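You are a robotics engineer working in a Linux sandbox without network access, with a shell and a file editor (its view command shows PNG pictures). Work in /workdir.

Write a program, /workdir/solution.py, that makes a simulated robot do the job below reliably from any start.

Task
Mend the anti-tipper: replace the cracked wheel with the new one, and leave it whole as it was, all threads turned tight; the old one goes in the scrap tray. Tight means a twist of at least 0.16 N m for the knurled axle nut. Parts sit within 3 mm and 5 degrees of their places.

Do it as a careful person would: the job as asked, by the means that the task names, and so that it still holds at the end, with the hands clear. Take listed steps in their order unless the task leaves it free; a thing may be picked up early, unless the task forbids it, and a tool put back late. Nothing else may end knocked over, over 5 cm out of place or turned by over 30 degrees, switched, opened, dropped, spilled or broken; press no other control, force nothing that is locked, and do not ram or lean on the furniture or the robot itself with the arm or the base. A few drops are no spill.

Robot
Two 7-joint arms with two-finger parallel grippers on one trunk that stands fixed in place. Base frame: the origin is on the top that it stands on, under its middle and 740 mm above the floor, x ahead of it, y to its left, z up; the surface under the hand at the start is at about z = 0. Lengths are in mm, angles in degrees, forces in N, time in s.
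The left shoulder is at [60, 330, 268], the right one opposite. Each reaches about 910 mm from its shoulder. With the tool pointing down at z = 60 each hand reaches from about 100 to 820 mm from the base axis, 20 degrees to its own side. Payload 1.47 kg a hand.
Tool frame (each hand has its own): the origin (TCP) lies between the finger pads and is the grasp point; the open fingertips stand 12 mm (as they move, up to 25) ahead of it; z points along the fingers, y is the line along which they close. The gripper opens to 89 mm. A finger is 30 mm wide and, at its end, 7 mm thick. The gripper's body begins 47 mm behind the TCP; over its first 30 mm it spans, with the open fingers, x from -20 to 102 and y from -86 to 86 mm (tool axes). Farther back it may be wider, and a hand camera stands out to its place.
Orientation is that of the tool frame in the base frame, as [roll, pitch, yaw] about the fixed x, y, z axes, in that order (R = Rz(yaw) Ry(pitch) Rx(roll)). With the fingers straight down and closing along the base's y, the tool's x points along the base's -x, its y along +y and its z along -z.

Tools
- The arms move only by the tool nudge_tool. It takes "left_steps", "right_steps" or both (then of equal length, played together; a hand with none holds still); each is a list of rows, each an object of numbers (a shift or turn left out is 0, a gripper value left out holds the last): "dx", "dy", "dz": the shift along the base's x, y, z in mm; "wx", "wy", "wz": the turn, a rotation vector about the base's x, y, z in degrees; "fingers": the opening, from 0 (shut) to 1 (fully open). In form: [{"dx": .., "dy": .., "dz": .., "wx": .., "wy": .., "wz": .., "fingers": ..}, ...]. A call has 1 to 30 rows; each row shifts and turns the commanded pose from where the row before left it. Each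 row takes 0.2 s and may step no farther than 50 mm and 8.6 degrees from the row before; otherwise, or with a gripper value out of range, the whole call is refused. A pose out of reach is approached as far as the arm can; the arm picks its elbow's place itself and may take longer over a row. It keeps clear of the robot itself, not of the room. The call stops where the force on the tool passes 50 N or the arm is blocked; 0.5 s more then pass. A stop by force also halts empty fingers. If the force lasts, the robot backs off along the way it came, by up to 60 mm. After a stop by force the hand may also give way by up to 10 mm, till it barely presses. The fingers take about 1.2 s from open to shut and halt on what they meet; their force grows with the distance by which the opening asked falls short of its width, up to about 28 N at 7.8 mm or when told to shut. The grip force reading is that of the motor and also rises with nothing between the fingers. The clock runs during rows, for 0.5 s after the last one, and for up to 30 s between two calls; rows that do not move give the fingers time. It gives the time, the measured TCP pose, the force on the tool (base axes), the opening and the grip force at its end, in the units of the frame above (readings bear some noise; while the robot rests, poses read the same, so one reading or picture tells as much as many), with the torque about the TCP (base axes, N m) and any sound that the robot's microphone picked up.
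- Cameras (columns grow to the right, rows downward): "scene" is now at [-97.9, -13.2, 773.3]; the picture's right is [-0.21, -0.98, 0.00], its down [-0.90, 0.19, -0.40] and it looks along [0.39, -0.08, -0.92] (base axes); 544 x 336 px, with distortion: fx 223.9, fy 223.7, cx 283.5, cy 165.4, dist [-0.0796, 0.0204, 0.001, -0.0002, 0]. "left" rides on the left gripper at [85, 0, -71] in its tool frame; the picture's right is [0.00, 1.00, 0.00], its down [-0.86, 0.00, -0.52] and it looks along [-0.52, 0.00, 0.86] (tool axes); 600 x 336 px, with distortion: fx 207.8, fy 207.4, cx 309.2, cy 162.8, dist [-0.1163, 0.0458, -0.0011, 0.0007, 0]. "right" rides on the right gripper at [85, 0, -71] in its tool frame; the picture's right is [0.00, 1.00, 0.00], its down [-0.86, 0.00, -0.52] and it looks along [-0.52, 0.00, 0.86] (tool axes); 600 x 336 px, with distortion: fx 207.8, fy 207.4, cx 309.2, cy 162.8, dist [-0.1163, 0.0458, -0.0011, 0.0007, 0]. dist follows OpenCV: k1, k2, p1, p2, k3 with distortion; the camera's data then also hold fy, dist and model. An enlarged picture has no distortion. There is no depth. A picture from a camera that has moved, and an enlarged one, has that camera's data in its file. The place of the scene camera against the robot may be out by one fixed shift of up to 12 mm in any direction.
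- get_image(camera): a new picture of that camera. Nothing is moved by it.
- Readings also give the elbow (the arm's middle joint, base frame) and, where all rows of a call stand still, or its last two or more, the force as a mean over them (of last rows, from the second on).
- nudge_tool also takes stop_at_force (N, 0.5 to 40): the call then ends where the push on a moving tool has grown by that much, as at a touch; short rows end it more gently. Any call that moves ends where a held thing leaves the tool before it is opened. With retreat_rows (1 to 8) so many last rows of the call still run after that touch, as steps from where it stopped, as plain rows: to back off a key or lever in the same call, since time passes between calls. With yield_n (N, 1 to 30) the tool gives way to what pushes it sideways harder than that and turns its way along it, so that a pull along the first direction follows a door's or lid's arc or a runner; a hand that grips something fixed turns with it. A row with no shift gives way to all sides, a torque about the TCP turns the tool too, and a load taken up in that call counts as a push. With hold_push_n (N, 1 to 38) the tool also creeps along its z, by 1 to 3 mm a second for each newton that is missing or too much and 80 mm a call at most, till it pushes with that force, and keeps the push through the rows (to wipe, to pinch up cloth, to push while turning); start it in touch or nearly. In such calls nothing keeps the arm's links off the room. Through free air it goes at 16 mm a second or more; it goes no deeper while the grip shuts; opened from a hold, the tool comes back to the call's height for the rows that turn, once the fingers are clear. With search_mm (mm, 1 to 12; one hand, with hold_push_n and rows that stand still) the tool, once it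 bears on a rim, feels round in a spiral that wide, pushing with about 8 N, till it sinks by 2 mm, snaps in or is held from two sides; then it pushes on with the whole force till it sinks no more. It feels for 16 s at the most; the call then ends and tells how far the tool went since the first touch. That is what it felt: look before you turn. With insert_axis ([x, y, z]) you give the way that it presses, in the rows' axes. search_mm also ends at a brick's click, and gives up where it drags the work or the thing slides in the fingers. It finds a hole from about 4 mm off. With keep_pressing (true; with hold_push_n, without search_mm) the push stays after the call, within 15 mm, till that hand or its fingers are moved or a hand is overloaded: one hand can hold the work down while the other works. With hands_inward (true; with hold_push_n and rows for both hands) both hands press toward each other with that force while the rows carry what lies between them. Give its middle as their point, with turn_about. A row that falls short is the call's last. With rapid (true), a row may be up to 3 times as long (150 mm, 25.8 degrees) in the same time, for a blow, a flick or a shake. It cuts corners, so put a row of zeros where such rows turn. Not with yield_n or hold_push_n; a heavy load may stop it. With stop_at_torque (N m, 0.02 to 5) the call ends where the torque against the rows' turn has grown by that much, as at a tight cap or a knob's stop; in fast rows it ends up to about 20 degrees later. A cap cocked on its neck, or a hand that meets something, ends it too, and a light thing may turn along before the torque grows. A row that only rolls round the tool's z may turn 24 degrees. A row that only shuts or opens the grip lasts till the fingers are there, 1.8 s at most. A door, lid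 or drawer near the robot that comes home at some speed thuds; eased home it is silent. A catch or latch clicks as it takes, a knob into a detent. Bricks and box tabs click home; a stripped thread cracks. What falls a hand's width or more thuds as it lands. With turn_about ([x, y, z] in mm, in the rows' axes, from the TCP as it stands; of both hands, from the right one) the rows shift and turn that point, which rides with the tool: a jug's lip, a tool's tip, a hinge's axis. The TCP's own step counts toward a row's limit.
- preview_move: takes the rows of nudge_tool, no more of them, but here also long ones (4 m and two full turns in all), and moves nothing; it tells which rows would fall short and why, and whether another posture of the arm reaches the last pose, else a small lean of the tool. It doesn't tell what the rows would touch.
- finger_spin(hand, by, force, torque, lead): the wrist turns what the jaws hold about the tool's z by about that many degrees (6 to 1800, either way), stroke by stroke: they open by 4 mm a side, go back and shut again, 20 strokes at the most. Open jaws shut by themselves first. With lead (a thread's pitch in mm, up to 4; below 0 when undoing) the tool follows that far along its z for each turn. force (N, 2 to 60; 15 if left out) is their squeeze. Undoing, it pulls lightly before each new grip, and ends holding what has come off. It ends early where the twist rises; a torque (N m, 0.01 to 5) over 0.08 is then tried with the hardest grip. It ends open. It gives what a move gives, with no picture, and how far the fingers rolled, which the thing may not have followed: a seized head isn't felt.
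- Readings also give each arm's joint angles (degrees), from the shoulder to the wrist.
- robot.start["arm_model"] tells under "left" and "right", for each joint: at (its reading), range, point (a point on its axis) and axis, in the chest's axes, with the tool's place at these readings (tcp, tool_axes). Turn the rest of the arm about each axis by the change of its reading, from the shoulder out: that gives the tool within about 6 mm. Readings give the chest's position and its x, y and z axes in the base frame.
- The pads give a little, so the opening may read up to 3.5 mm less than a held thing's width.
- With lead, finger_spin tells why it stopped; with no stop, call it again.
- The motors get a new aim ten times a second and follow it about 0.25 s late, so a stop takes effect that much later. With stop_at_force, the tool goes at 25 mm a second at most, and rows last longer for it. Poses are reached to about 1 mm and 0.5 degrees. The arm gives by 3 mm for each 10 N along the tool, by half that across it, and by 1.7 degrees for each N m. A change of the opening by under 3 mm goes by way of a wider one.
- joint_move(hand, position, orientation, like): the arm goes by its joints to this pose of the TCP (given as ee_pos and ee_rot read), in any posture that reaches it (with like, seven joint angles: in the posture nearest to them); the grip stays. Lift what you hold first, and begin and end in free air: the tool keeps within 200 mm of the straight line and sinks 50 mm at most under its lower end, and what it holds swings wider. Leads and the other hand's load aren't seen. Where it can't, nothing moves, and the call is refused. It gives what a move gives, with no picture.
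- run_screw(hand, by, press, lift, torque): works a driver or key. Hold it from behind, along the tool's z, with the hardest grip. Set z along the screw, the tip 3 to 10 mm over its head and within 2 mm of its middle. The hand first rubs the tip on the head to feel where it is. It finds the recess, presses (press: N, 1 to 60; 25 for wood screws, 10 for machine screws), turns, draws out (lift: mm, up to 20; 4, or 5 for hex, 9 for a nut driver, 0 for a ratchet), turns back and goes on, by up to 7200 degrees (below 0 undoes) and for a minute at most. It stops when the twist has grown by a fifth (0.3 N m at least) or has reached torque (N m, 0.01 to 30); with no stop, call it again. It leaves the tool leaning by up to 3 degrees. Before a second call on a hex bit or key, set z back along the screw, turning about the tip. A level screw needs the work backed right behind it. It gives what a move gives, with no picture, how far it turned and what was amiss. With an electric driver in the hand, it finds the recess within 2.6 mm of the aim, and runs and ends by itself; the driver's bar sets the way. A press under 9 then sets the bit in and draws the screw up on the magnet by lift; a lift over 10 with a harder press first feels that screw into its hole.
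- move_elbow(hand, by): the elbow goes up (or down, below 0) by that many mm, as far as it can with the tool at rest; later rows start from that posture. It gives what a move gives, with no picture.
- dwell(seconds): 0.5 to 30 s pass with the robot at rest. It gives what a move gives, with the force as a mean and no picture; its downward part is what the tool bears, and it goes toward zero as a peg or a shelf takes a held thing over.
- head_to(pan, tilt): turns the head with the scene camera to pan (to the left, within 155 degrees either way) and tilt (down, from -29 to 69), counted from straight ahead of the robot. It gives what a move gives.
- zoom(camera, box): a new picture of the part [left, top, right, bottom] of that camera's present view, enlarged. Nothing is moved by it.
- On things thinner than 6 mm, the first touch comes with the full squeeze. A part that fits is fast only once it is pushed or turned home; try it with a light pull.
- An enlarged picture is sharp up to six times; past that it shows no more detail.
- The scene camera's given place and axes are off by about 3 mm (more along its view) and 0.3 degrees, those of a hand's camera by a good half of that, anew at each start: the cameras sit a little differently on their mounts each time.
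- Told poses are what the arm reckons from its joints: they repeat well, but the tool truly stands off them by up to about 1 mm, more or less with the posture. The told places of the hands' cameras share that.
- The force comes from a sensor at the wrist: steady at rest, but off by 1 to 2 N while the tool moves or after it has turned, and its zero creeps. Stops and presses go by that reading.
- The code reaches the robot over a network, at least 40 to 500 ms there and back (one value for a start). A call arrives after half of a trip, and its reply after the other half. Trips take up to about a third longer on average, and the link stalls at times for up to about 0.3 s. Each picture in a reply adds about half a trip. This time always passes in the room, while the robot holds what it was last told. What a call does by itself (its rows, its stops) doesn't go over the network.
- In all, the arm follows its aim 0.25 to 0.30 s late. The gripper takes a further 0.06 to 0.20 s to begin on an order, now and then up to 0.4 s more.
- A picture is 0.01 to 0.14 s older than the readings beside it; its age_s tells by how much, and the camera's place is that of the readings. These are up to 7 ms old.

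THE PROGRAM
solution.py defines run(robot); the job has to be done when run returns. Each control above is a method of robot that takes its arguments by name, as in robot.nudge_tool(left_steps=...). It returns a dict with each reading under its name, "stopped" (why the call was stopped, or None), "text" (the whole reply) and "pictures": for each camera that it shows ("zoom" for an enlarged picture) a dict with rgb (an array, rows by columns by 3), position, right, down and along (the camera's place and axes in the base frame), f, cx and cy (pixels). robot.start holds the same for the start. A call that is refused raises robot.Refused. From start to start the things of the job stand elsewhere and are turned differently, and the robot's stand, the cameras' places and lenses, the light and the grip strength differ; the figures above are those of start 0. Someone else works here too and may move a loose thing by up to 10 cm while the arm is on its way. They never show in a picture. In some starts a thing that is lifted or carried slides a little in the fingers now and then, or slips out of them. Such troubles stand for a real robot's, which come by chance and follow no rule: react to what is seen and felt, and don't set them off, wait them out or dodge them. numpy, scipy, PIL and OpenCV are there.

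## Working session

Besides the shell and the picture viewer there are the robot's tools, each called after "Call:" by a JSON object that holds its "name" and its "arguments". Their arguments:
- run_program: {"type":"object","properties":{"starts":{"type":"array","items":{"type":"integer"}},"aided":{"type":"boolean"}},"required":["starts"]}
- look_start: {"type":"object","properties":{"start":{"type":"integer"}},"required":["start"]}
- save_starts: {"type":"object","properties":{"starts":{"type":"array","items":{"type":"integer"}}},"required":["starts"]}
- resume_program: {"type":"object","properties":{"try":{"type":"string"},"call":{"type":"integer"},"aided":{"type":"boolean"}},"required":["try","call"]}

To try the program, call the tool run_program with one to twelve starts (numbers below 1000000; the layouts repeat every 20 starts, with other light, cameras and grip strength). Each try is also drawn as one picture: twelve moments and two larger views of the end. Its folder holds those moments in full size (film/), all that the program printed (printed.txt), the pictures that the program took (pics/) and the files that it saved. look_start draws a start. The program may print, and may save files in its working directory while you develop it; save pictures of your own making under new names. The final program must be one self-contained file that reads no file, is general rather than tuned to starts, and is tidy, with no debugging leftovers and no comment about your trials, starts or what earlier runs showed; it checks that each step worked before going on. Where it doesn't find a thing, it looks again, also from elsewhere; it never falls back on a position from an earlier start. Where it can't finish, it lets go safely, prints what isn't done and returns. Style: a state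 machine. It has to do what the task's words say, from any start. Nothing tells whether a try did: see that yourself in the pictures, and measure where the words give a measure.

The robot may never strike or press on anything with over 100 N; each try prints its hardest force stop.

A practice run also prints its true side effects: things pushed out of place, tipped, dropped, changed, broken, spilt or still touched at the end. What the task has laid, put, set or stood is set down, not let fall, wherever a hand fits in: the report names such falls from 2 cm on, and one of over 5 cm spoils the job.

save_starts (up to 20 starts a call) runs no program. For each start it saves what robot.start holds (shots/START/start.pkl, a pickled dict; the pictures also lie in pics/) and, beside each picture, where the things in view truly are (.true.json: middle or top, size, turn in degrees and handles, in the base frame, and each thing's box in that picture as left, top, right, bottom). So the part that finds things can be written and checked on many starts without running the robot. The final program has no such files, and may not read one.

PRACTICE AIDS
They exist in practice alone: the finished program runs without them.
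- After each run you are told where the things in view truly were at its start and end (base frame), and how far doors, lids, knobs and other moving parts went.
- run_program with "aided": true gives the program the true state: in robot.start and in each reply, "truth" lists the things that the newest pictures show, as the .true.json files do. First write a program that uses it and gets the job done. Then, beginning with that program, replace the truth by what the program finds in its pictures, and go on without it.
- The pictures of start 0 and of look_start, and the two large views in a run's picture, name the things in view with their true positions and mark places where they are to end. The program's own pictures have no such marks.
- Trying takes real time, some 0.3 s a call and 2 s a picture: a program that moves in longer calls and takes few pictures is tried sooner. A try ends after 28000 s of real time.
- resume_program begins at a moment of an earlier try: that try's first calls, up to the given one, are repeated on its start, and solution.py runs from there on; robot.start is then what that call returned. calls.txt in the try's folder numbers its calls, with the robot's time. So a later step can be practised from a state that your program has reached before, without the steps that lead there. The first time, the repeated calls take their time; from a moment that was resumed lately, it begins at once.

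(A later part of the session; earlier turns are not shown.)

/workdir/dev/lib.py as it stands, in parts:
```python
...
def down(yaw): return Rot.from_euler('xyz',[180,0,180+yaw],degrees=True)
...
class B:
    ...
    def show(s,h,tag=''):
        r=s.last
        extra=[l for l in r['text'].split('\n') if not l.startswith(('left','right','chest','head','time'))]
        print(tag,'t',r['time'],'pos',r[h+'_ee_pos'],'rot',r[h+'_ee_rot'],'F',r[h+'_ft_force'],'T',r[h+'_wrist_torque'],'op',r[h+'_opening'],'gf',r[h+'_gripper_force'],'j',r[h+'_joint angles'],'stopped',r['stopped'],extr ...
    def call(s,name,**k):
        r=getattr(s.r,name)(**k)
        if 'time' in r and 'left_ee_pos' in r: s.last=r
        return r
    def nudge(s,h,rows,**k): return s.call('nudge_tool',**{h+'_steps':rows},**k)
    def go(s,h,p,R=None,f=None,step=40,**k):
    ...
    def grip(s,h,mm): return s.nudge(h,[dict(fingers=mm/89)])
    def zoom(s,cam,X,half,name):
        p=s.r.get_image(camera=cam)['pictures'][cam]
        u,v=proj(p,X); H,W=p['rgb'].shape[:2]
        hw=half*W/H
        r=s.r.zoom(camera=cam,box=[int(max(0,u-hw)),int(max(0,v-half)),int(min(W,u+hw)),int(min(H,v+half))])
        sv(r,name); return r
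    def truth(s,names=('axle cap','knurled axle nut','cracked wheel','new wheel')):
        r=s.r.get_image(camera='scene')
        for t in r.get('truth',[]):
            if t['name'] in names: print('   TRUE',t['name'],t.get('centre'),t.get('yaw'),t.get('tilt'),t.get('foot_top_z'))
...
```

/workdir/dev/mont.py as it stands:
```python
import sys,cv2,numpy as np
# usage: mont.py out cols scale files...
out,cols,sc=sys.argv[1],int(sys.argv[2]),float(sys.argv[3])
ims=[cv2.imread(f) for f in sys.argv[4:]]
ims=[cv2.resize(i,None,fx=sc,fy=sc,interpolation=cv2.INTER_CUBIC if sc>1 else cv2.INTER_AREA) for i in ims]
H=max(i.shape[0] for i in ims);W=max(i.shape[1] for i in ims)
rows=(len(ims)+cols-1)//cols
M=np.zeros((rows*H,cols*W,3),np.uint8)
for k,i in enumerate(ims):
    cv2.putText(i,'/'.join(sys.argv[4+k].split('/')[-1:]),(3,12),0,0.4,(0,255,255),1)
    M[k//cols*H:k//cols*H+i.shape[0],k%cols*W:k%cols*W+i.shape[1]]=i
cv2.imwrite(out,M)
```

```bash
cd /workdir; R=$(ls -d runs/* | tail -1); sed 's/ j \[[^]]*\]//' $R/printed.txt | cut -c1-330 | grep -v ^left_; tail -3 $R/calls.txt; python3 dev/mont.py pics/v.png 3 1 $R/[a-h].png
```

```text
 t 5.7 pos [249.5, -100.3, 150.3] rot [180.0, -0.1, 179.9] F [-0.3, 0.1, -0.1] T [-0.01, -0.02, 0.0] op 40.0 gf 0.0 stopped None []
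 t 6.9 pos [249.7, -100.1, 130.1] rot [180.0, -0.2, 179.9] F [-0.2, -0.4, -0.3] T [0.03, -0.02, 0.0] op 40.0 gf 0.1 stopped None []
 t 7.9 pos [250.9, -99.2, 130.5] rot [180.0, 0.3, -179.6] F [-0.1, 0.0, 0.0] T [-0.02, -0.02, 0.02] op 40.0 gf 0.1 stopped None []
 t 8.9 pos [250.2, -100.0, 130.3] rot [179.9, -0.1, 179.9] F [0.3, 0.0, 0.3] T [0.01, 0.06, 0.01] op 40.0 gf 0.0 stopped None []
 t 9.9 pos [249.7, -100.7, 129.3] rot [179.9, -0.1, 179.9] F [0.1, 0.0, -0.1] T [0.0, 0.01, -0.01] op 40.0 gf 0.0 stopped None []
 t 11.7 pos [250.0, -99.9, 109.4] rot [-179.8, 0.3, 180.0] F [-0.1, -0.3, -0.2] T [0.01, 0.0, -0.01] op 40.0 gf 0.1 stopped None []
 t 11.7 pos [250.0, -99.9, 109.4] rot [-179.8, 0.3, 180.0] F [-0.1, -0.3, -0.2] T [0.01, 0.0, -0.01] op 40.0 gf 0.1 stopped None []
grip t 14.1 pos [250.2, -100.3, 109.8] rot [-179.9, 0.3, 179.9] F [-0.1, -1.9, 1.6] T [-0.04, 0.02, 0.0] op 17.9 gf 28.5 stopped None []
pull t 16.0 pos [250.1, -100.3, 109.8] rot [-179.9, 0.4, 179.9] F [1.2, 1.7, -6.0] T [-0.03, -0.07, -0.01] op 17.9 gf 28.0 stopped None []
pull t 17.2 pos [250.4, -99.9, 114.4] rot [-180.0, 0.4, 180.0] F [0.0, 0.0, -0.3] T [-0.01, 0.01, 0.0] op 17.9 gf 28.2 stopped None ['heard: pop']
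pull t 18.4 pos [250.0, -100.1, 116.1] rot [-179.9, 0.3, -180.0] F [-0.3, -0.1, 0.1] T [-0.01, -0.04, 0.01] op 17.9 gf 28.0 stopped None []
pull t 19.7 pos [250.3, -99.3, 118.3] rot [-179.9, 0.4, -180.0] F [-0.2, -0.1, 0.1] T [0.01, -0.04, 0.01] op 17.9 gf 27.6 stopped None []
pull t 20.9 pos [250.1, -99.7, 120.0] rot [-179.9, 0.3, 179.9] F [-0.2, 0.1, -0.2] T [-0.01, -0.02, 0.0] op 17.9 gf 28.2 stopped None []
pull t 22.1 pos [249.8, -100.0, 122.0] rot [-179.9, 0.3, 179.9] F [-0.2, -0.1, 0.0] T [0.03, -0.01, 0.01] op 17.9 gf 27.9 stopped None []
pull t 23.3 pos [249.8, -99.9, 124.1] rot [-179.9, 0.3, 179.9] F [0.0, -0.2, -0.2] T [0.03, 0.01, 0.0] op 17.9 gf 28.0 stopped None []
pull t 24.5 pos [249.7, -99.0, 126.2] rot [-179.9, 0.4, 180.0] F [-0.4, 0.2, 0.0] T [-0.03, -0.06, 0.01] op 17.9 gf 27.9 stopped None []
pull t 25.7 pos [249.8, -99.5, 145.5] rot [-179.9, 0.3, -180.0] F [-0.6, 0.0, -0.1] T [-0.01, -0.08, -0.01] op 17.9 gf 27.7 stopped None []
   TRUE new wheel [271.0, -8.0, 11.0] 129.0 0 [0.0, 22.0]
   TRUE knurled axle nut [250.0, -100.0, 74.0] -90.0 0 [67.0, 81.0]
   TRUE axle cap [250.0, -99.0, 125.0] -90.0 0 [118.0, 133.0]
   TRUE cracked wheel [250.0, -100.0, 55.0] -90.0 0 [44.0, 66.0]
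 t 29.5 pos [179.8, -170.0, 40.2] rot [179.9, -0.2, -180.0] F [-0.3, 0.0, 0.2] T [-0.01, -0.04, -0.01] op 17.9 gf 28.1 stopped None []
touch t 33.0 pos [179.8, -170.1, 28.2] rot [179.9, -0.2, -180.0] F [0.0, 0.0, 0.3] T [0.01, -0.01, 0.0] op 17.9 gf 28.1 stopped stopped in row 14 (right hand): the force on the tool changed by as much as was asked; the commanded pose now lies on the row's line, as far along as the tool got ["stopped in row 14 (right hand): the f
 t 34.6 pos [179.9, -170.1, 28.1] rot [179.9, -0.2, -180.0] F [-0.2, 0.2, 0.1] T [-0.01, -0.03, 0.0] op 39.5 gf 0.1 stopped None []
   TRUE new wheel [271.0, -8.0, 11.0] 129.0 0 [0.0, 22.0]
   TRUE knurled axle nut [250.0, -100.0, 74.0] -90.0 0 [67.0, 81.0]
   TRUE axle cap [180.0, -170.0, 8.0] -90.0 0 [0.0, 16.0]
   TRUE cracked wheel [250.0, -100.0, 55.0] -90.0 0 [44.0, 66.0]
 t 44.7 pos [249.7, -100.7, 94.0] rot [179.9, 0.4, 179.6] F [-0.1, -0.2, -0.1] T [0.03, -0.02, -0.01] op 39.5 gf 0.1 stopped None []
spin t 88.4 pos [250.2, -100.6, 94.5] rot [179.4, 0.7, 179.0] F [-0.1, -0.5, -0.3] T [0.08, -0.02, 0.0] op 41.1 gf 0.1 stopped None ['fingers rolled: -360.0', 'strokes: 4']
time: 88.4
right_ee_pos: [250.2, -100.6, 94.5]
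right_ee_rot: [179.4, 0.7, 179.0]
right_ft_force: [-0.1, -0.5, -0.3]
right_mean force: [-0.11, -0.16, -0.39]
right_wrist_torque: [0.08, -0.02, 0.0]
right_opening: 41.1
right_gripper_force: 0.1
right_joint angles: [77.3, -23.3, -29.6, 161.9, -18.3, 39.2, -115.1]
right_elbow: [69.1, -408.1, 555.0]
chest position: [0.1, -0.1, 268.0]
chest axes: [[1.0, 0.0, 0.0], [0.0, 1.0, 0.0], [0.0, 0.0, 1.0]]
head pan, tilt: [-11.9, 66.6]
fingers rolled: -360.0
strokes: 4
   TRUE new wheel [271.0, -8.0, 11.0] 129.0 0 [0.0, 22.0]
   TRUE knurled axle nut [250.0, -100.0, 75.0] -90.0 0 [68.0, 82.0]
   TRUE axle cap [180.0, -170.0, 8.0] -90.0 0 [0.0, 16.0]
   TRUE cracked wheel [250.0, -100.0, 55.0] -90.0 0 [44.0, 66.0]
47 88.7 s get_image
48 89.0 s get_image
49 89.4 s zoom
```

View /workdir/pics/v.png

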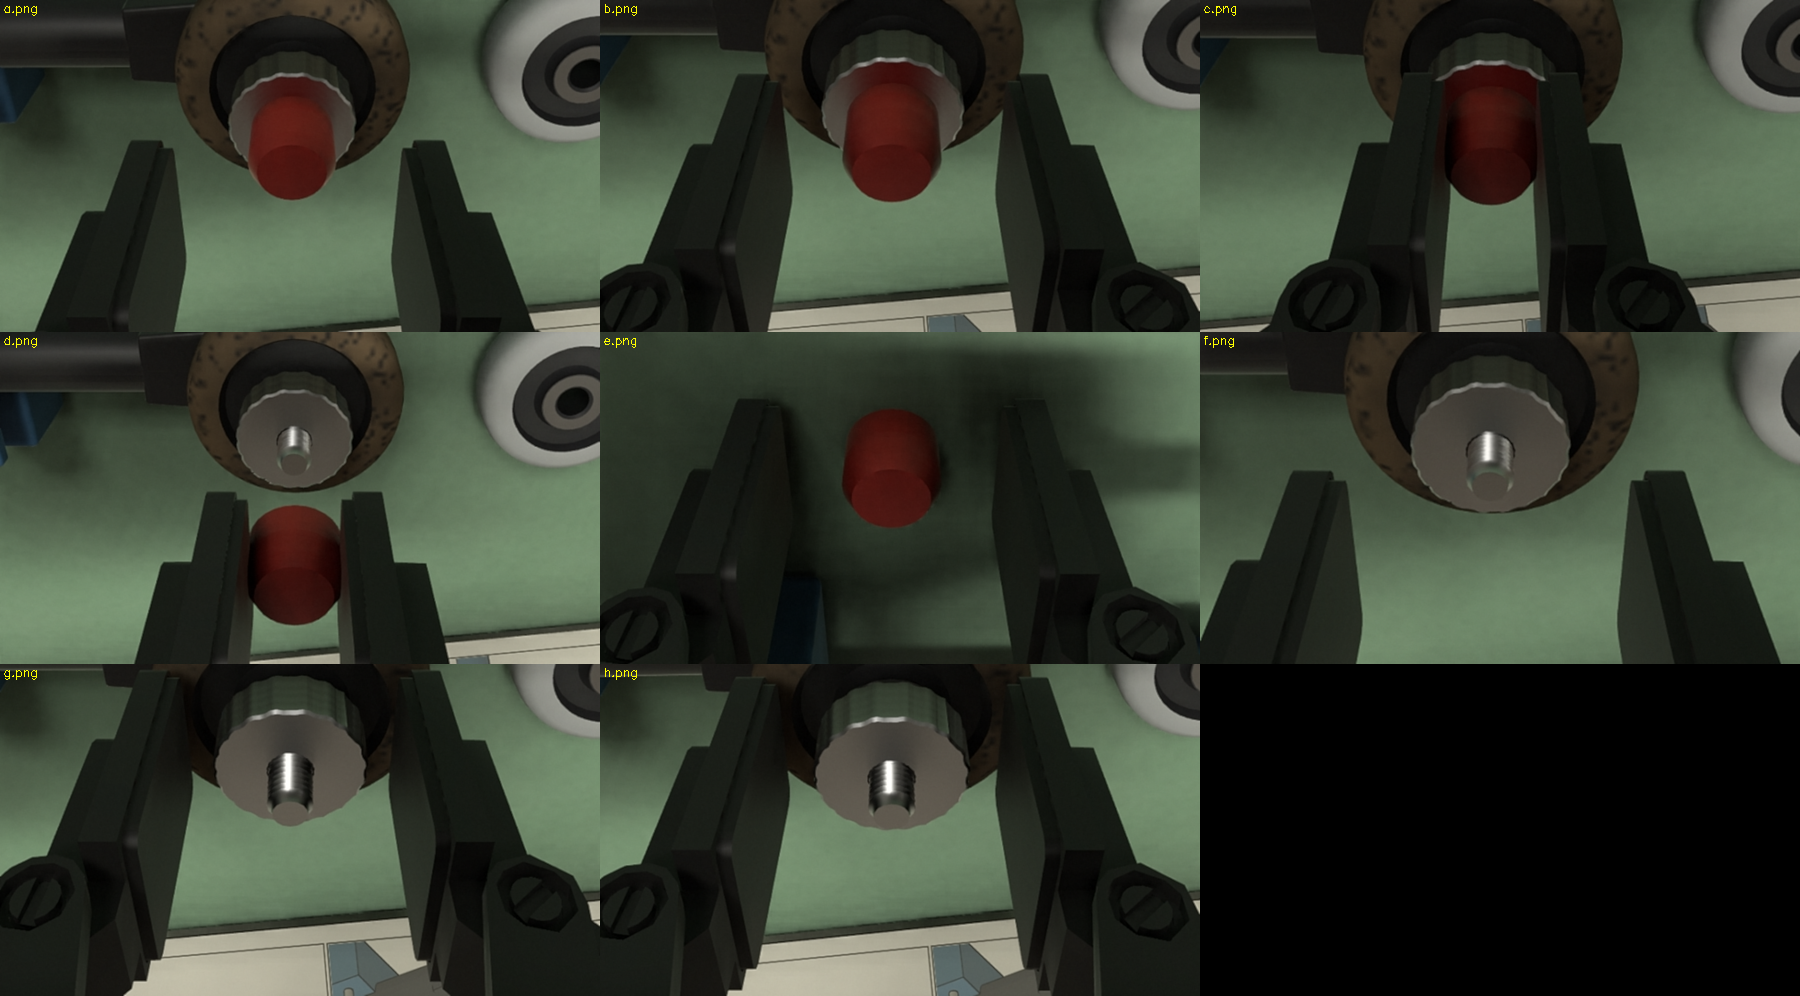

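```bash
cd /workdir; python3 - <<'E'
s=open('dev/lib.py').read()
s=s.replace("""'j',r[h+'_joint angles'],'stopped',r['stopped'],extra)""","""[e[:400] for e in extra])""")
open('dev/lib.py','w').write(s)
E
cat > dev/e4.py <<'E'
def run(robot):
    b=B(robot); h='right'; D=down(0)
    b.call('dwell',seconds=0.5)
    for i in range(6):
        b.call('finger_spin',hand=h,by=-720,force=30,lead=-1.25); b.show(h,'spin')
        b.truth(['knurled axle nut'])
        b.zoom(h,[250,-100,90],50,'s%d.png'%i)
        if b.last[h+'_opening']<30: break
E
cat dev/lib.py dev/e4.py > solution.py; cat > dev/last.sh <<'E'
R=$(ls -d runs/* | tail -1); echo $R; cut -c1-${1:-400} $R/printed.txt; tail -1 $R/calls.txt
E
```

```text
(no output)
```

Call:
{"name": "resume_program", "arguments": {"try": "runs/006_start0", "call": 49, "aided": true}}

```text
start 0: the program ran to its end; ended at 257 s after 13 calls; force stops 0; side effects: aw nut is still touched; picture: runs/007_start0/film.png
truly, at the start (base frame, mm): new wheel middle [271.0, -8.0, 11.0], turned 129.0 degrees; knurled axle nut middle [250.0, -100.0, 74.0], turned -90.0 degrees; axle cap middle [250.0, -100.0, 89.0], turned -90.0 degrees; cracked wheel middle [250.0, -100.0, 55.0], turned -90.0 degrees; scrap tray top [233.0, 183.0, 4.0], turned -69.0 degrees; wheel leaflet middle [518.0, -142.0, 133.0], turned -82.0 degrees; angle bracket middle [435.0, 220.0, 30.0], turned -65.0 degrees; safety goggles middle [540.0, 230.0, 37.0], turned -96.0 degrees; masking tape middle [540.0, -440.0, 13.0], turned -90.0 degrees; scrap tray middle [233.0, 183.0, 15.0], turned -69.0 degrees; marker pen middle [435.0, -490.0, 9.0], turned -82.0 degrees; tape measure middle [670.0, -430.0, 33.0], turned -70.0 degrees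; sanding block middle [430.0, 370.0, 15.0], turned -78.0 degrees; box of wood screws middle [665.0, 220.0, 26.0], turned -85.0 degrees
truly, at the end (base frame, mm): new wheel middle [271.0, -8.0, 11.0], turned 129.0 degrees; knurled axle nut middle [250.0, -100.0, 87.0], turned -20.0 degrees; axle cap middle [180.0, -170.0, 8.0], turned -90.0 degrees; cracked wheel middle [250.0, -100.0, 55.0], turned -90.0 degrees; scrap tray top [233.0, 183.0, 4.0], turned -69.0 degrees; wheel leaflet middle [518.0, -142.0, 133.0], turned -82.0 degrees; scrap tray middle [233.0, 183.0, 15.0], turned -69.0 degrees; sanding block middle [430.0, 370.0, 15.0], turned -78.0 degrees; angle bracket middle [435.0, 220.0, 30.0], turned -65.0 degrees; glue bottle middle [530.0, 400.0, 88.0], turned -80.0 degrees; safety goggles middle [540.0, 230.0, 37.0], turned -96.0 degrees; marker pen middle [435.0, -490.0, 9.0], turned -82.0 degrees
spin t 155.4 pos [249.4, -100.8, 96.5] rot [178.5, 0.9, 179.2] F [0.2, -0.3, -0.3] T [0.05, 0.02, 0.0] op 41.1 gf 0.0 ['fingers rolled: -720.0', 'strokes: 5']
   TRUE knurled axle nut [250.0, -100.0, 77.0] -91.0 0 [70.0, 84.0]
spin t 220.6 pos [250.1, -100.6, 98.5] rot [178.8, 0.7, 179.8] F [-0.2, -0.4, -0.1] T [0.06, -0.03, 0.0] op 41.1 gf 0.1 ['fingers rolled: -720.0', 'strokes: 5']
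   TRUE knurled axle nut [250.0, -100.0, 80.0] -90.0 0 [73.0, 87.0]
spin t 255.5 pos [250.6, -100.2, 105.0] rot [179.7, 1.6, -110.4] F [-0.4, 0.8, -1.1] T [-0.12, -0.09, -0.07] op 27.3 gf 28.1 ['fingers rolled: -430.0', 'strokes: 3', 'stopped: it has come off its thread and is still held']
   TRUE knurled axle nut [250.0, -100.0, 87.0] -20.0 1 [79.0, 94.0]
```

```bash
cd /workdir; R=$(ls -d runs/* | tail -1); cat $R/calls.txt | tail -15; python3 dev/mont.py pics/v.png 3 1 $R/s?.png
```

```text
48 89.0 s get_image
49 89.4 s zoom
50 90.8 s dwell
51 155.4 s finger_spin
52 155.6 s get_image
53 156.0 s get_image
54 156.4 s zoom
55 220.6 s finger_spin
56 220.8 s get_image
57 221.3 s get_image
58 221.7 s zoom
59 255.5 s finger_spin
60 255.8 s get_image
61 256.2 s get_image
62 256.6 s zoom
```

View /workdir/pics/v.png

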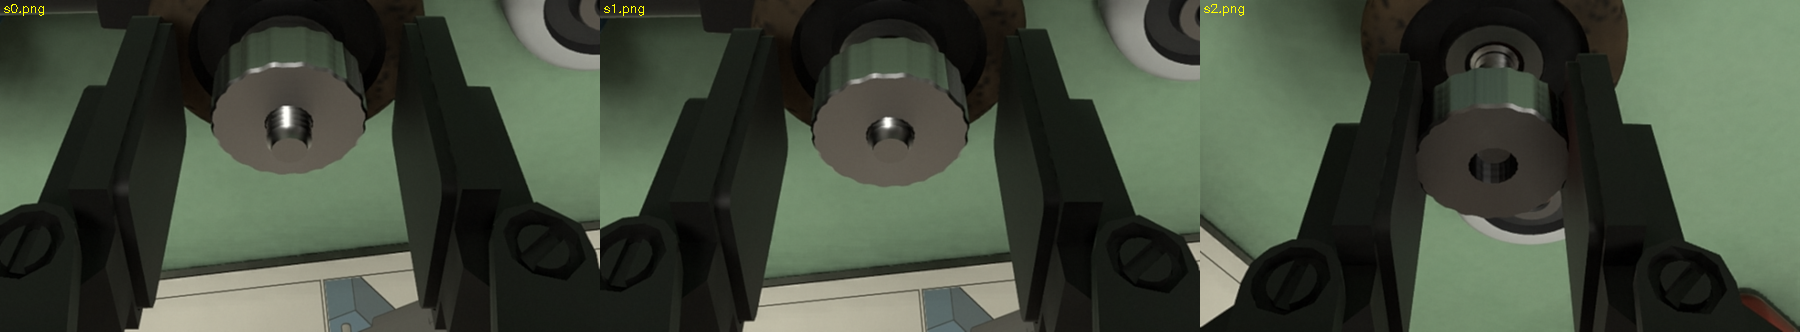

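```bash
cd /workdir; cat > dev/e5.py <<'E'
def run(robot):
    b=B(robot); h='right'; D=down(0)
    b.call('dwell',seconds=0.5)
    for i in range(4):
        b.nudge(h,[dict(dz=2)]*2); b.show(h,'lift')
    b.nudge(h,[dict(dz=10)]*2); b.show(h,'lift')
    b.go(h,[250,-100,140],D)
    b.zoom(h,[250,-100,100],50,'a.png')
    b.truth()
    b.go(h,[170,-100,140],D)
    b.go(h,[170,-100,35],D); b.show(h)
    b.nudge(h,[dict(dz=-1)]*30,stop_at_force=3); b.show(h,'touch')
    b.grip(h,45); b.show(h)
    b.zoom(h,[170,-100,10],50,'b.png')
    b.go(h,[170,-100,150],D,f=80/89)
    b.truth()
    b.go(h,[250,-100,150],D)
    b.go(h,[250,-100,120],D)
    b.zoom(h,[250,-100,70],40,'c.png')
    D=down(90)
    b.go(h,[250,-100,120],D)
    b.go(h,[250,-100,68],D,stop_at_force=5);b.show(h)
    b.grip(h,0); b.show(h,'grip')
    b.zoom(h,[250,-100,70],70,'d.png')
    for i in range(4):
        b.nudge(h,[dict(dz=4)]*2); b.show(h,'lift')
    b.nudge(h,[dict(dz=10)]*4); b.show(h,'lift')
    b.go(h,[250,-100,150],down(0));D=down(0)
    b.zoom(h,[250,-100,110],70,'e.png')
    b.truth()
    b.go(h,[233,183,150],D);b.show(h)
    b.go(h,[233,183,45],D);b.show(h)
    b.nudge(h,[dict(dz=-1)]*30,stop_at_force=3); b.show(h,'touch')
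    b.grip(h,75); b.show(h)
    b.go(h,[233,183,150],D);b.show(h)
    robot.get_image(camera=h)
    b.go(h,[250,-100,150],D);b.show(h)
    b.go(h,[250,-100,120],D);b.show(h)
    b.zoom(h,[250,-100,70],40,'f.png')
    b.go(h,[330,-100,100],D);b.show(h)
    b.go(h,[250,-100,150],D);b.show(h)
    b.go(h,[271,-8,150],D);b.show(h)
    b.go(h,[271,-8,60],D);b.show(h)
    b.go(h,[271,-8,24],D);b.show(h)
    b.grip(h,0); b.show(h,'grip')
    b.zoom(h,[271,-8,20],70,'g.png')
    b.go(h,[271,-8,150],D);b.show(h)
    b.go(h,[250,-100,150],D);b.show(h)
    b.go(h,[250,-100,125],D);b.show(h)
    b.zoom(h,[250,-100,105],70,'h.png')
    b.truth()
E
cat dev/lib.py dev/e5.py > solution.py
```

```text
(no output)
```

Call:
{"name": "resume_program", "arguments": {"try": "runs/007_start0", "call": 62, "aided": true}}

```text
start 0: the program ran to its end; ended at 336 s after 60 calls; force stops 0; side effects: aw wheel is still touched; picture: runs/008_start0/film.png
truly, at the start (base frame, mm): new wheel middle [271.0, -8.0, 11.0], turned 129.0 degrees; knurled axle nut middle [250.0, -100.0, 74.0], turned -90.0 degrees; axle cap middle [250.0, -100.0, 89.0], turned -90.0 degrees; cracked wheel middle [250.0, -100.0, 55.0], turned -90.0 degrees; scrap tray top [233.0, 183.0, 4.0], turned -69.0 degrees; wheel leaflet middle [518.0, -142.0, 133.0], turned -82.0 degrees; angle bracket middle [435.0, 220.0, 30.0], turned -65.0 degrees; safety goggles middle [540.0, 230.0, 37.0], turned -96.0 degrees; masking tape middle [540.0, -440.0, 13.0], turned -90.0 degrees; scrap tray middle [233.0, 183.0, 15.0], turned -69.0 degrees; marker pen middle [435.0, -490.0, 9.0], turned -82.0 degrees; tape measure middle [670.0, -430.0, 33.0], turned -70.0 degrees; sanding block middle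 [430.0, 370.0, 15.0], turned -78.0 degrees; box of wood screws middle [665.0, 220.0, 26.0], turned -85.0 degrees
truly, at the end (base frame, mm): new wheel middle [250.0, -99.0, 112.0], turned 130.0 degrees; knurled axle nut middle [170.0, -100.0, 7.0], turned -90.0 degrees; axle cap middle [180.0, -170.0, 8.0], turned -90.0 degrees; cracked wheel middle [232.0, 182.0, 15.0], turned -179.0 degrees; scrap tray top [233.0, 183.0, 4.0], turned -69.0 degrees; wheel leaflet middle [518.0, -142.0, 133.0], turned -82.0 degrees; scrap tray middle [233.0, 183.0, 15.0], turned -69.0 degrees; sanding block middle [430.0, 370.0, 15.0], turned -78.0 degrees; angle bracket middle [435.0, 220.0, 30.0], turned -65.0 degrees; glue bottle middle [530.0, 400.0, 88.0], turned -80.0 degrees; safety goggles middle [540.0, 230.0, 37.0], turned -96.0 degrees
UE knurled axle nut [170.0, -100.0, 7.0] -90.0 0 [0.0, 14.0]
   TRUE axle cap [180.0, -170.0, 8.0] -90.0 0 [0.0, 16.0]
   TRUE cracked wheel [249.0, -100.0, 136.0] -180.0 1 [125.0, 147.0]
 t 303.9 pos [232.9, 183.8, 150.3] rot [180.0, 0.0, -179.8] F [0.2, -1.6, 0.1] T [0.24, 0.04, 0.09] op 56.7 gf 27.9 []
 t 305.3 pos [233.6, 181.8, 45.1] rot [180.0, 0.0, -179.8] F [0.2, -1.6, 0.0] T [0.23, 0.05, 0.09] op 56.7 gf 27.1 []
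touch t 309.7 pos [232.7, 182.2, 29.1] rot [180.0, 0.0, -179.8] F [-0.2, -0.1, 0.5] T [0.0, -0.01, 0.0] op 56.7 gf 28.0 ["stopped in row 18 (right hand): the force on the tool changed by as much as was asked; the commanded pose now lies on the row's line, as far along as the tool got"]
 t 311.1 pos [232.7, 182.1, 29.0] rot [180.0, 0.0, -179.8] F [0.0, 0.3, 0.2] T [-0.06, 0.0, 0.0] op 75.1 gf 0.1 []
 t 312.8 pos [233.5, 182.8, 150.0] rot [-179.9, 0.0, 179.7] F [0.2, 0.5, 0.3] T [-0.08, 0.02, 0.0] op 75.1 gf 0.0 []
 t 315.7 pos [249.7, -100.2, 149.5] rot [179.9, -0.1, -179.7] F [0.1, 0.2, -0.1] T [-0.03, 0.01, 0.0] op 75.1 gf 0.1 []
 t 316.7 pos [250.5, -100.0, 120.3] rot [-179.9, -0.2, 179.8] F [0.0, 0.1, 0.3] T [-0.03, 0.01, 0.0] op 75.1 gf 0.2 []
 t 319.7 pos [329.4, -100.0, 100.0] rot [179.8, 0.2, -179.7] F [-0.1, 0.0, 0.0] T [0.0, -0.02, 0.0] op 75.1 gf 0.0 []
 t 321.9 pos [250.7, -99.7, 149.7] rot [-179.7, 0.0, 179.8] F [0.1, 0.1, 0.1] T [-0.03, 0.01, 0.0] op 75.1 gf 0.1 []
 t 324.1 pos [270.6, -8.8, 150.2] rot [179.9, 0.1, 179.9] F [0.0, -0.1, 0.3] T [0.01, 0.0, 0.0] op 75.1 gf 0.3 []
 t 325.8 pos [271.3, -8.0, 59.7] rot [180.0, -0.1, 180.0] F [0.0, 0.1, 0.1] T [-0.02, 0.01, -0.01] op 75.1 gf 0.0 []
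 t 327.6 pos [271.0, -7.3, 24.6] rot [180.0, -0.1, 180.0] F [-0.1, 0.2, 0.5] T [-0.03, -0.01, 0.0] op 75.1 gf 0.0 []
grip t 329.8 pos [271.1, -7.3, 24.7] rot [-179.9, -0.1, 180.0] F [0.0, 0.2, 0.8] T [-0.04, -0.01, 0.0] op 57.7 gf 26.5 []
 t 332.2 pos [270.8, -8.4, 149.5] rot [180.0, -0.1, 180.0] F [0.0, 0.3, -0.2] T [-0.03, 0.02, -0.01] op 57.7 gf 27.2 []
 t 333.6 pos [249.8, -99.7, 150.0] rot [179.7, 0.1, -179.9] F [0.1, 0.2, -0.1] T [-0.03, 0.02, 0.0] op 57.7 gf 26.8 []
 t 334.6 pos [249.8, -99.8, 124.9] rot [-179.8, 0.0, -179.9] F [0.0, -0.4, -0.3] T [0.06, -0.01, 0.01] op 57.7 gf 27.4 []
   TRUE new wheel [250.0, -99.0, 112.0] 130.0 1 [101.0, 124.0]
   TRUE knurled axle nut [170.0, -100.0, 7.0] -90.0 0 [0.0, 14.0]
   TRUE axle cap [180.0, -170.0, 8.0] -90.0 0 [0.0, 16.0]
   TRUE cracked wheel [232.0, 182.0, 15.0] -179.0 0 [4.0, 26.0]
```

```bash
cd /workdir; bash dev/last.sh 200; R=$(ls -d runs/* | tail -1); python3 dev/mont.py pics/v.png 3 1 $R/[a-h].png
```

```text
runs/008_start0
lift t 259.2 pos [250.2, -100.4, 108.7] rot [179.7, 1.6, -110.4] F [0.0, 0.9, -1.3] T [-0.13, -0.04, -0.06] op 27.3 gf 27.9 []
lift t 260.4 pos [249.8, -100.5, 112.8] rot [179.7, 1.6, -110.4] F [0.2, 0.6, -1.4] T [-0.08, 0.0, -0.06] op 27.3 gf 27.4 []
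lift t 261.6 pos [249.8, -100.5, 116.8] rot [179.7, 1.6, -110.4] F [-0.3, 0.5, -1.3] T [-0.07, -0.09, -0.07] op 27.3 gf 27.7 []
lift t 262.9 pos [250.1, -100.5, 120.7] rot [179.8, 1.6, -110.4] F [-0.2, 0.8, -1.0] T [-0.11, -0.07, -0.07] op 27.3 gf 28.0 []
lift t 264.1 pos [250.2, -100.5, 140.9] rot [179.7, 1.6, -110.4] F [-0.1, 0.8, -1.3] T [-0.11, -0.04, -0.06] op 27.3 gf 27.5 []
   TRUE new wheel [271.0, -8.0, 11.0] 129.0 0 [0.0, 22.0]
   TRUE knurled axle nut [249.0, -99.0, 122.0] -89.0 1 [115.0, 130.0]
   TRUE axle cap [180.0, -170.0, 8.0] -90.0 0 [0.0, 16.0]
   TRUE cracked wheel [250.0, -100.0, 55.0] -90.0 0 [44.0, 66.0]
 t 270.4 pos [170.2, -100.1, 34.8] rot [179.9, -0.4, 180.0] F [-0.4, -0.6, -0.9] T [0.07, -0.06, -0.01] op 27.3 gf 28.0 []
touch t 273.6 pos [170.6, -100.1, 25.4] rot [179.9, -0.4, 180.0] F [-0.1, 0.0, -0.2] T [0.03, -0.01, 0.01] op 27.3 gf 28.0 ["stopped in row 12 (right hand): the force on the tool changed by as much as
 t 275.0 pos [170.6, -100.1, 25.3] rot [179.9, -0.4, 180.0] F [0.2, -0.1, 0.0] T [0.03, 0.02, 0.0] op 45.2 gf 0.1 []
   TRUE new wheel [271.0, -8.0, 11.0] 129.0 0 [0.0, 22.0]
   TRUE knurled axle nut [170.0, -100.0, 7.0] -90.0 0 [0.0, 14.0]
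   TRUE axle cap [180.0, -170.0, 8.0] -90.0 0 [0.0, 16.0]
   TRUE cracked wheel [250.0, -100.0, 55.0] -90.0 0 [44.0, 66.0]
 t 287.1 pos [249.7, -100.0, 68.4] rot [179.8, 0.0, -90.3] F [0.2, -0.1, 0.4] T [0.03, 0.02, 0.0] op 80.1 gf 0.0 []
grip t 289.5 pos [249.7, -99.9, 68.8] rot [-179.7, 0.0, -90.3] F [0.1, -0.4, 0.4] T [0.05, 0.01, 0.0] op 56.7 gf 27.5 []
lift t 291.6 pos [249.9, -100.1, 76.1] rot [-179.7, -0.1, -90.3] F [0.1, -0.1, -0.1] T [0.01, 0.01, 0.0] op 56.7 gf 27.3 []
lift t 292.8 pos [249.9, -100.2, 84.6] rot [-179.7, 0.0, -90.3] F [0.4, 0.1, -0.5] T [-0.02, 0.05, 0.01] op 56.7 gf 27.6 []
lift t 294.0 pos [249.9, -100.4, 92.8] rot [-179.7, 0.0, -90.3] F [0.2, 0.0, -0.5] T [0.0, 0.03, 0.0] op 56.7 gf 27.6 []
lift t 295.2 pos [249.9, -100.1, 100.4] rot [-179.7, 0.0, -90.3] F [-0.4, -0.3, -0.4] T [0.04, -0.05, 0.0] op 56.7 gf 27.5 []
lift t 296.8 pos [249.9, -100.0, 140.2] rot [-179.7, 0.0, -90.3] F [-0.2, -0.3, -0.4] T [0.05, -0.02, 0.0] op 56.7 gf 27.6 []
   TRUE new wheel [271.0, -8.0, 11.0] 129.0 0 [0.0, 22.0]
   TRUE knurled axle nut [170.0, -100.0, 7.0] -90.0 0 [0.0, 14.0]
   TRUE axle cap [180.0, -170.0, 8.0] -90.0 0 [0.0, 16.0]
   TRUE cracked wheel [249.0, -100.0, 136.0] -180.0 1 [125.0, 147.0]
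 t 303.9 pos [232.9, 183.8, 150.3] rot [180.0, 0.0, -179.8] F [0.2, -1.6, 0.1] T [0.24, 0.04, 0.09] op 56.7 gf 27.9 []
 t 305.3 pos [233.6, 181.8, 45.1] rot [180.0, 0.0, -179.8] F [0.2, -1.6, 0.0] T [0.23, 0.05, 0.09] op 56.7 gf 27.1 []
touch t 309.7 pos [232.7, 182.2, 29.1] rot [180.0, 0.0, -179.8] F [-0.2, -0.1, 0.5] T [0.0, -0.01, 0.0] op 56.7 gf 28.0 ["stopped in row 18 (right hand): the force on the tool changed by as much as wa
 t 311.1 pos [232.7, 182.1, 29.0] rot [180.0, 0.0, -179.8] F [0.0, 0.3, 0.2] T [-0.06, 0.0, 0.0] op 75.1 gf 0.1 []
 t 312.8 pos [233.5, 182.8, 150.0] rot [-179.9, 0.0, 179.7] F [0.2, 0.5, 0.3] T [-0.08, 0.02, 0.0] op 75.1 gf 0.0 []
 t 315.7 pos [249.7, -100.2, 149.5] rot [179.9, -0.1, -179.7] F [0.1, 0.2, -0.1] T [-0.03, 0.01, 0.0] op 75.1 gf 0.1 []
 t 316.7 pos [250.5, -100.0, 120.3] rot [-179.9, -0.2, 179.8] F [0.0, 0.1, 0.3] T [-0.03, 0.01, 0.0] op 75.1 gf 0.2 []
 t 319.7 pos [329.4, -100.0, 100.0] rot [179.8, 0.2, -179.7] F [-0.1, 0.0, 0.0] T [0.0, -0.02, 0.0] op 75.1 gf 0.0 []
 t 321.9 pos [250.7, -99.7, 149.7] rot [-179.7, 0.0, 179.8] F [0.1, 0.1, 0.1] T [-0.03, 0.01, 0.0] op 75.1 gf 0.1 []
 t 324.1 pos [270.6, -8.8, 150.2] rot [179.9, 0.1, 179.9] F [0.0, -0.1, 0.3] T [0.01, 0.0, 0.0] op 75.1 gf 0.3 []
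 t 325.8 pos [271.3, -8.0, 59.7] rot [180.0, -0.1, 180.0] F [0.0, 0.1, 0.1] T [-0.02, 0.01, -0.01] op 75.1 gf 0.0 []
 t 327.6 pos [271.0, -7.3, 24.6] rot [180.0, -0.1, 180.0] F [-0.1, 0.2, 0.5] T [-0.03, -0.01, 0.0] op 75.1 gf 0.0 []
grip t 329.8 pos [271.1, -7.3, 24.7] rot [-179.9, -0.1, 180.0] F [0.0, 0.2, 0.8] T [-0.04, -0.01, 0.0] op 57.7 gf 26.5 []
 t 332.2 pos [270.8, -8.4, 149.5] rot [180.0, -0.1, 180.0] F [0.0, 0.3, -0.2] T [-0.03, 0.02, -0.01] op 57.7 gf 27.2 []
 t 333.6 pos [249.8, -99.7, 150.0] rot [179.7, 0.1, -179.9] F [0.1, 0.2, -0.1] T [-0.03, 0.02, 0.0] op 57.7 gf 26.8 []
 t 334.6 pos [249.8, -99.8, 124.9] rot [-179.8, 0.0, -179.9] F [0.0, -0.4, -0.3] T [0.06, -0.01, 0.01] op 57.7 gf 27.4 []
   TRUE new wheel [250.0, -99.0, 112.0] 130.0 1 [101.0, 124.0]
   TRUE knurled axle nut [170.0, -100.0, 7.0] -90.0 0 [0.0, 14.0]
   TRUE axle cap [180.0, -170.0, 8.0] -90.0 0 [0.0, 16.0]
   TRUE cracked wheel [232.0, 182.0, 15.0] -179.0 0 [4.0, 26.0]
122 335.7 s get_image
```

View /workdir/pics/v.png

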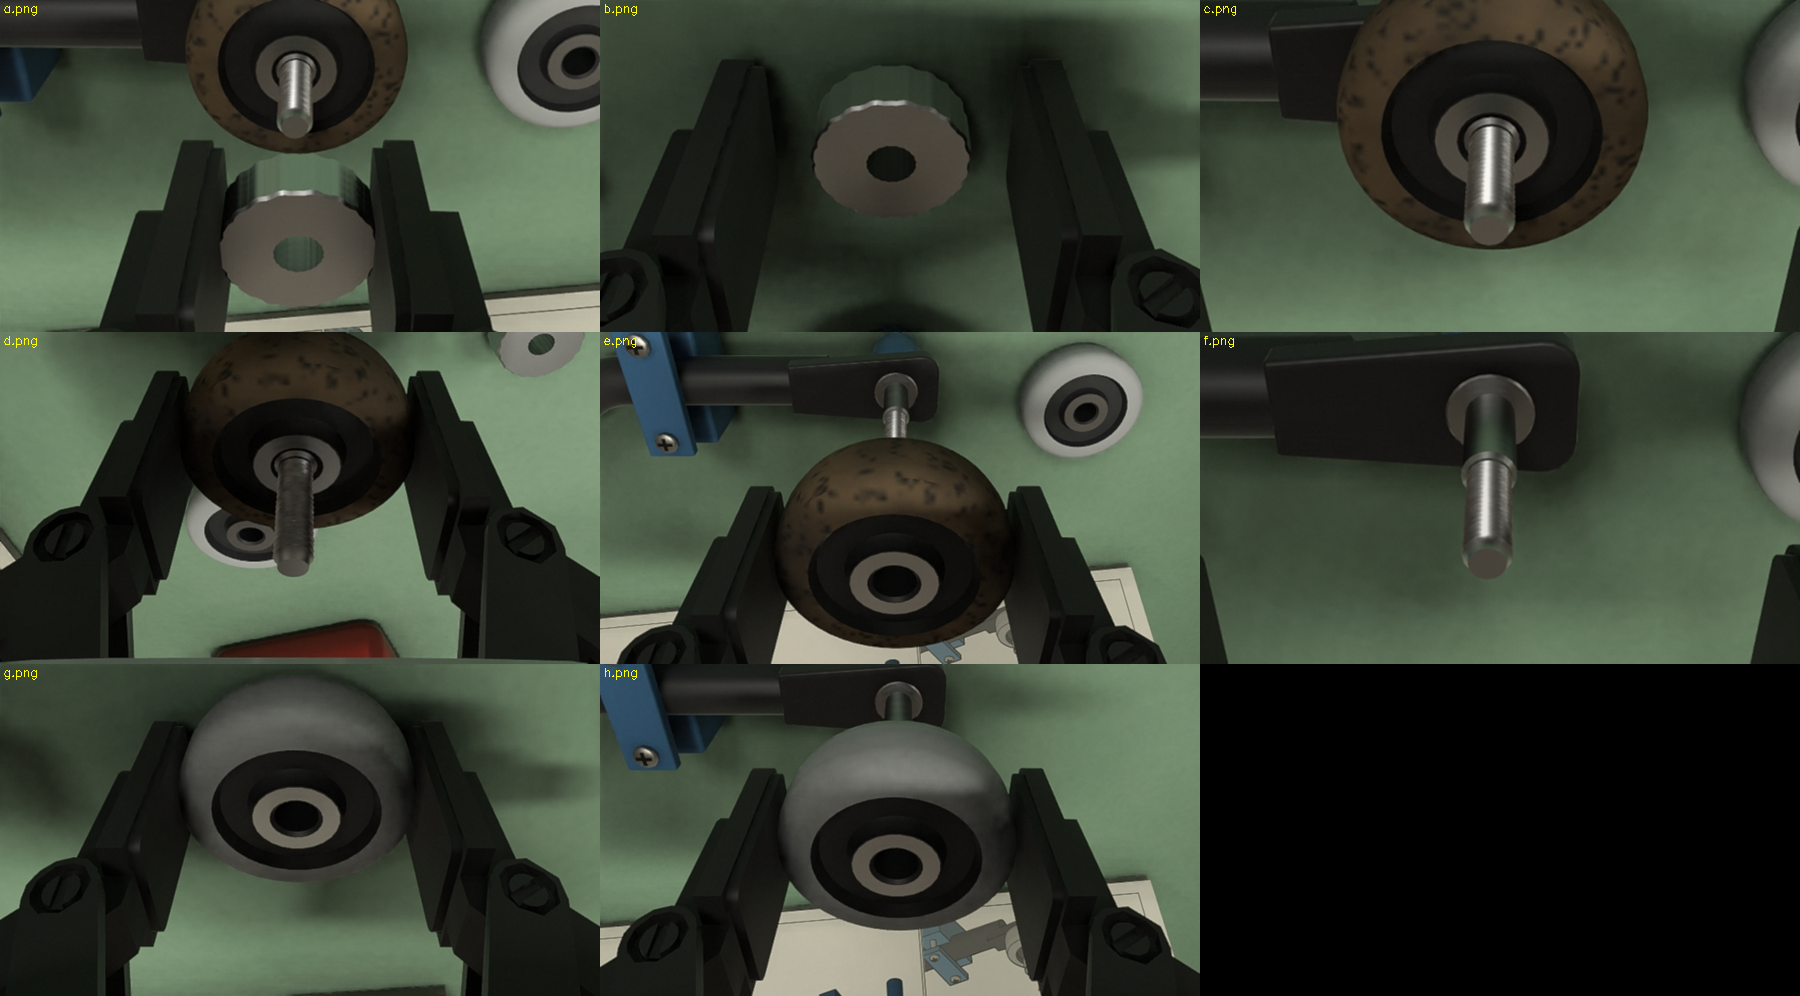

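```bash
cd /workdir; cat > dev/e6.py <<'E'
def run(robot):
    b=B(robot); h='right'; D=down(0)
    b.call('dwell',seconds=0.5)
    b.go(h,[250,-100.5,120],D);b.show(h)
    for i in range(6):
        b.nudge(h,[dict(dz=-2)]*5,stop_at_force=6); b.show(h,'lower')
        if b.last['stopped']: break
    b.truth(['new wheel'])
    b.zoom(h,[250,-100,70],70,'a.png')
    b.grip(h,75); b.show(h)
    b.go(h,[250,-100,150],D,f=45/89);b.show(h)
    b.truth(['new wheel'])
    b.go(h,[170,-100,150],D)
    b.go(h,[170,-100,60],D)
    b.go(h,[170,-100,27],D); b.show(h)
    b.grip(h,0); b.show(h)
    b.go(h,[170,-100,140],D)
    b.go(h,[250,-100,140],D)
    b.go(h,[250,-100,125],D); b.show(h)
    b.truth(['knurled axle nut'])
    b.zoom(h,[250,-100,100],50,'b.png')
    for i in range(6):
        b.nudge(h,[dict(dz=-1)]*6,stop_at_force=4); b.show(h,'lower')
        if b.last['stopped']: break
    b.truth(['knurled axle nut'])
    b.zoom(h,[250,-100,90],50,'c.png')
    for i in range(5):
        b.call('finger_spin',hand=h,by=720,force=30,lead=1.25,torque=0.25); b.show(h,'spin')
        b.truth(['knurled axle nut'])
        b.zoom(h,[250,-100,90],50,'d%d.png'%i)
        if 'stopped' in b.last['text']: break
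E
cat dev/lib.py dev/e6.py > solution.py
```

```text
(no output)
```

Call:
{"name": "resume_program", "arguments": {"try": "runs/008_start0", "call": 122, "aided": true}}

```text
start 0: the program ran to its end; ended at 394 s after 33 calls; force stops 0; side effects: aw bar is still touched; aw nut is still touched; picture: runs/009_start0/film.png
truly, at the start (base frame, mm): new wheel middle [271.0, -8.0, 11.0], turned 129.0 degrees; knurled axle nut middle [250.0, -100.0, 74.0], turned -90.0 degrees; axle cap middle [250.0, -100.0, 89.0], turned -90.0 degrees; cracked wheel middle [250.0, -100.0, 55.0], turned -90.0 degrees; scrap tray top [233.0, 183.0, 4.0], turned -69.0 degrees; wheel leaflet middle [518.0, -142.0, 133.0], turned -82.0 degrees; angle bracket middle [435.0, 220.0, 30.0], turned -65.0 degrees; safety goggles middle [540.0, 230.0, 37.0], turned -96.0 degrees; masking tape middle [540.0, -440.0, 13.0], turned -90.0 degrees; scrap tray middle [233.0, 183.0, 15.0], turned -69.0 degrees; marker pen middle [435.0, -490.0, 9.0], turned -82.0 degrees; tape measure middle [670.0, -430.0, 33.0], turned -70.0 degrees; sanding block middle [430.0, 370.0, 15.0], turned -78.0 degrees; box of wood screws middle [665.0, 220.0, 26.0], turned -85.0 degrees
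truly, at the end (base frame, mm): new wheel middle [250.0, -100.0, 55.0], turned 130.0 degrees; knurled axle nut middle [250.0, -100.0, 81.0], turned -41.0 degrees; axle cap middle [180.0, -170.0, 8.0], turned -90.0 degrees; cracked wheel middle [232.0, 182.0, 15.0], turned -179.0 degrees; scrap tray top [233.0, 183.0, 4.0], turned -69.0 degrees; wheel leaflet middle [518.0, -142.0, 133.0], turned -82.0 degrees; scrap tray middle [233.0, 183.0, 15.0], turned -69.0 degrees; sanding block middle [430.0, 370.0, 15.0], turned -78.0 degrees; angle bracket middle [435.0, 220.0, 30.0], turned -65.0 degrees; glue bottle middle [530.0, 400.0, 88.0], turned -80.0 degrees; safety goggles middle [540.0, 230.0, 37.0], turned -96.0 degrees; marker pen middle [435.0, -490.0, 9.0], turned -82.0 degrees
0.4] T [0.01, -0.02, 0.0] op 57.7 gf 27.1 []
lower t 339.9 pos [250.5, -100.4, 110.0] rot [-179.8, 0.0, -179.9] F [-0.1, 0.3, -0.8] T [-0.04, -0.01, 0.0] op 57.7 gf 26.4 []
lower t 341.8 pos [250.5, -100.7, 99.5] rot [-179.8, 0.0, -179.9] F [0.4, -0.1, -0.6] T [0.03, 0.06, 0.0] op 57.7 gf 27.2 []
lower t 343.6 pos [250.5, -100.8, 89.8] rot [-179.8, 0.0, -179.9] F [-0.4, 0.0, -0.3] T [-0.01, -0.05, 0.0] op 57.7 gf 27.8 []
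lower t 345.4 pos [250.3, -100.4, 79.8] rot [-179.8, 0.0, -179.9] F [-0.1, 0.2, -0.7] T [0.04, 0.02, 0.0] op 57.7 gf 27.0 []
lower t 347.2 pos [250.3, -100.2, 70.6] rot [-179.9, 0.0, -179.9] F [-0.2, 2.7, 1.0] T [-0.01, 0.01, 0.0] op 57.7 gf 27.3 []
lower t 348.6 pos [250.5, -100.1, 68.5] rot [-179.8, 0.0, -179.9] F [0.4, 0.2, 0.8] T [-0.01, 0.03, 0.02] op 57.7 gf 27.2 ["stopped in row 3 (right hand): the force on the tool changed by as much as was asked; the commanded pose now lies on the row's line, as far along as the tool got"]
   TRUE new wheel [250.0, -100.0, 55.0] 130.0 1 [44.0, 67.0]
 t 351.2 pos [250.5, -100.1, 68.5] rot [-179.8, 0.0, -179.9] F [0.0, -0.1, 0.1] T [0.02, 0.01, 0.01] op 74.9 gf 0.0 []
 t 352.6 pos [249.9, -100.6, 150.1] rot [179.7, 0.1, 179.7] F [-0.1, -0.1, 0.2] T [0.02, -0.02, 0.0] op 44.7 gf 0.1 []
   TRUE new wheel [250.0, -100.0, 55.0] 130.0 0 [44.0, 66.0]
 t 357.4 pos [168.9, -99.2, 26.7] rot [-180.0, 0.0, -180.0] F [0.0, -0.4, 0.3] T [0.05, 0.0, -0.01] op 44.7 gf 0.0 []
 t 359.0 pos [168.9, -99.7, 27.2] rot [-179.9, 0.1, -180.0] F [0.2, -0.1, 0.0] T [0.01, 0.04, 0.0] op 26.8 gf 27.7 []
 t 362.8 pos [249.4, -100.0, 124.9] rot [-179.9, 0.1, -179.9] F [-0.8, -0.1, -0.4] T [0.02, -0.13, -0.01] op 26.8 gf 27.9 []
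   TRUE knurled axle nut [250.0, -100.0, 105.0] -90.0 0 [98.0, 112.0]
lower t 365.9 pos [249.6, -99.3, 119.3] rot [-179.9, 0.1, -179.9] F [0.3, -0.1, -0.6] T [0.0, 0.06, -0.01] op 26.8 gf 27.9 []
lower t 368.1 pos [249.7, -99.4, 115.2] rot [-179.9, 0.1, -179.9] F [-0.1, -0.2, -0.7] T [-0.01, 0.0, 0.0] op 26.8 gf 27.6 ["stopped in row 6 (right hand): the force on the tool changed by as much as was asked; the commanded pose now lies on the row's line, as far along as the tool got"]
   TRUE knurled axle nut [250.0, -99.0, 96.0] -90.0 0 [89.0, 103.0]
spin t 392.9 pos [251.0, -99.4, 113.3] rot [-179.9, -0.3, 49.4] F [-0.1, -1.5, 0.4] T [0.22, 0.0, 0.1] op 7.3 gf 27.9 ['fingers rolled: 310.0', 'strokes: 2', 'stopped: the grip shut on nothing']
   TRUE knurled axle nut [250.0, -100.0, 81.0] -41.0 0 [74.0, 88.0]
```

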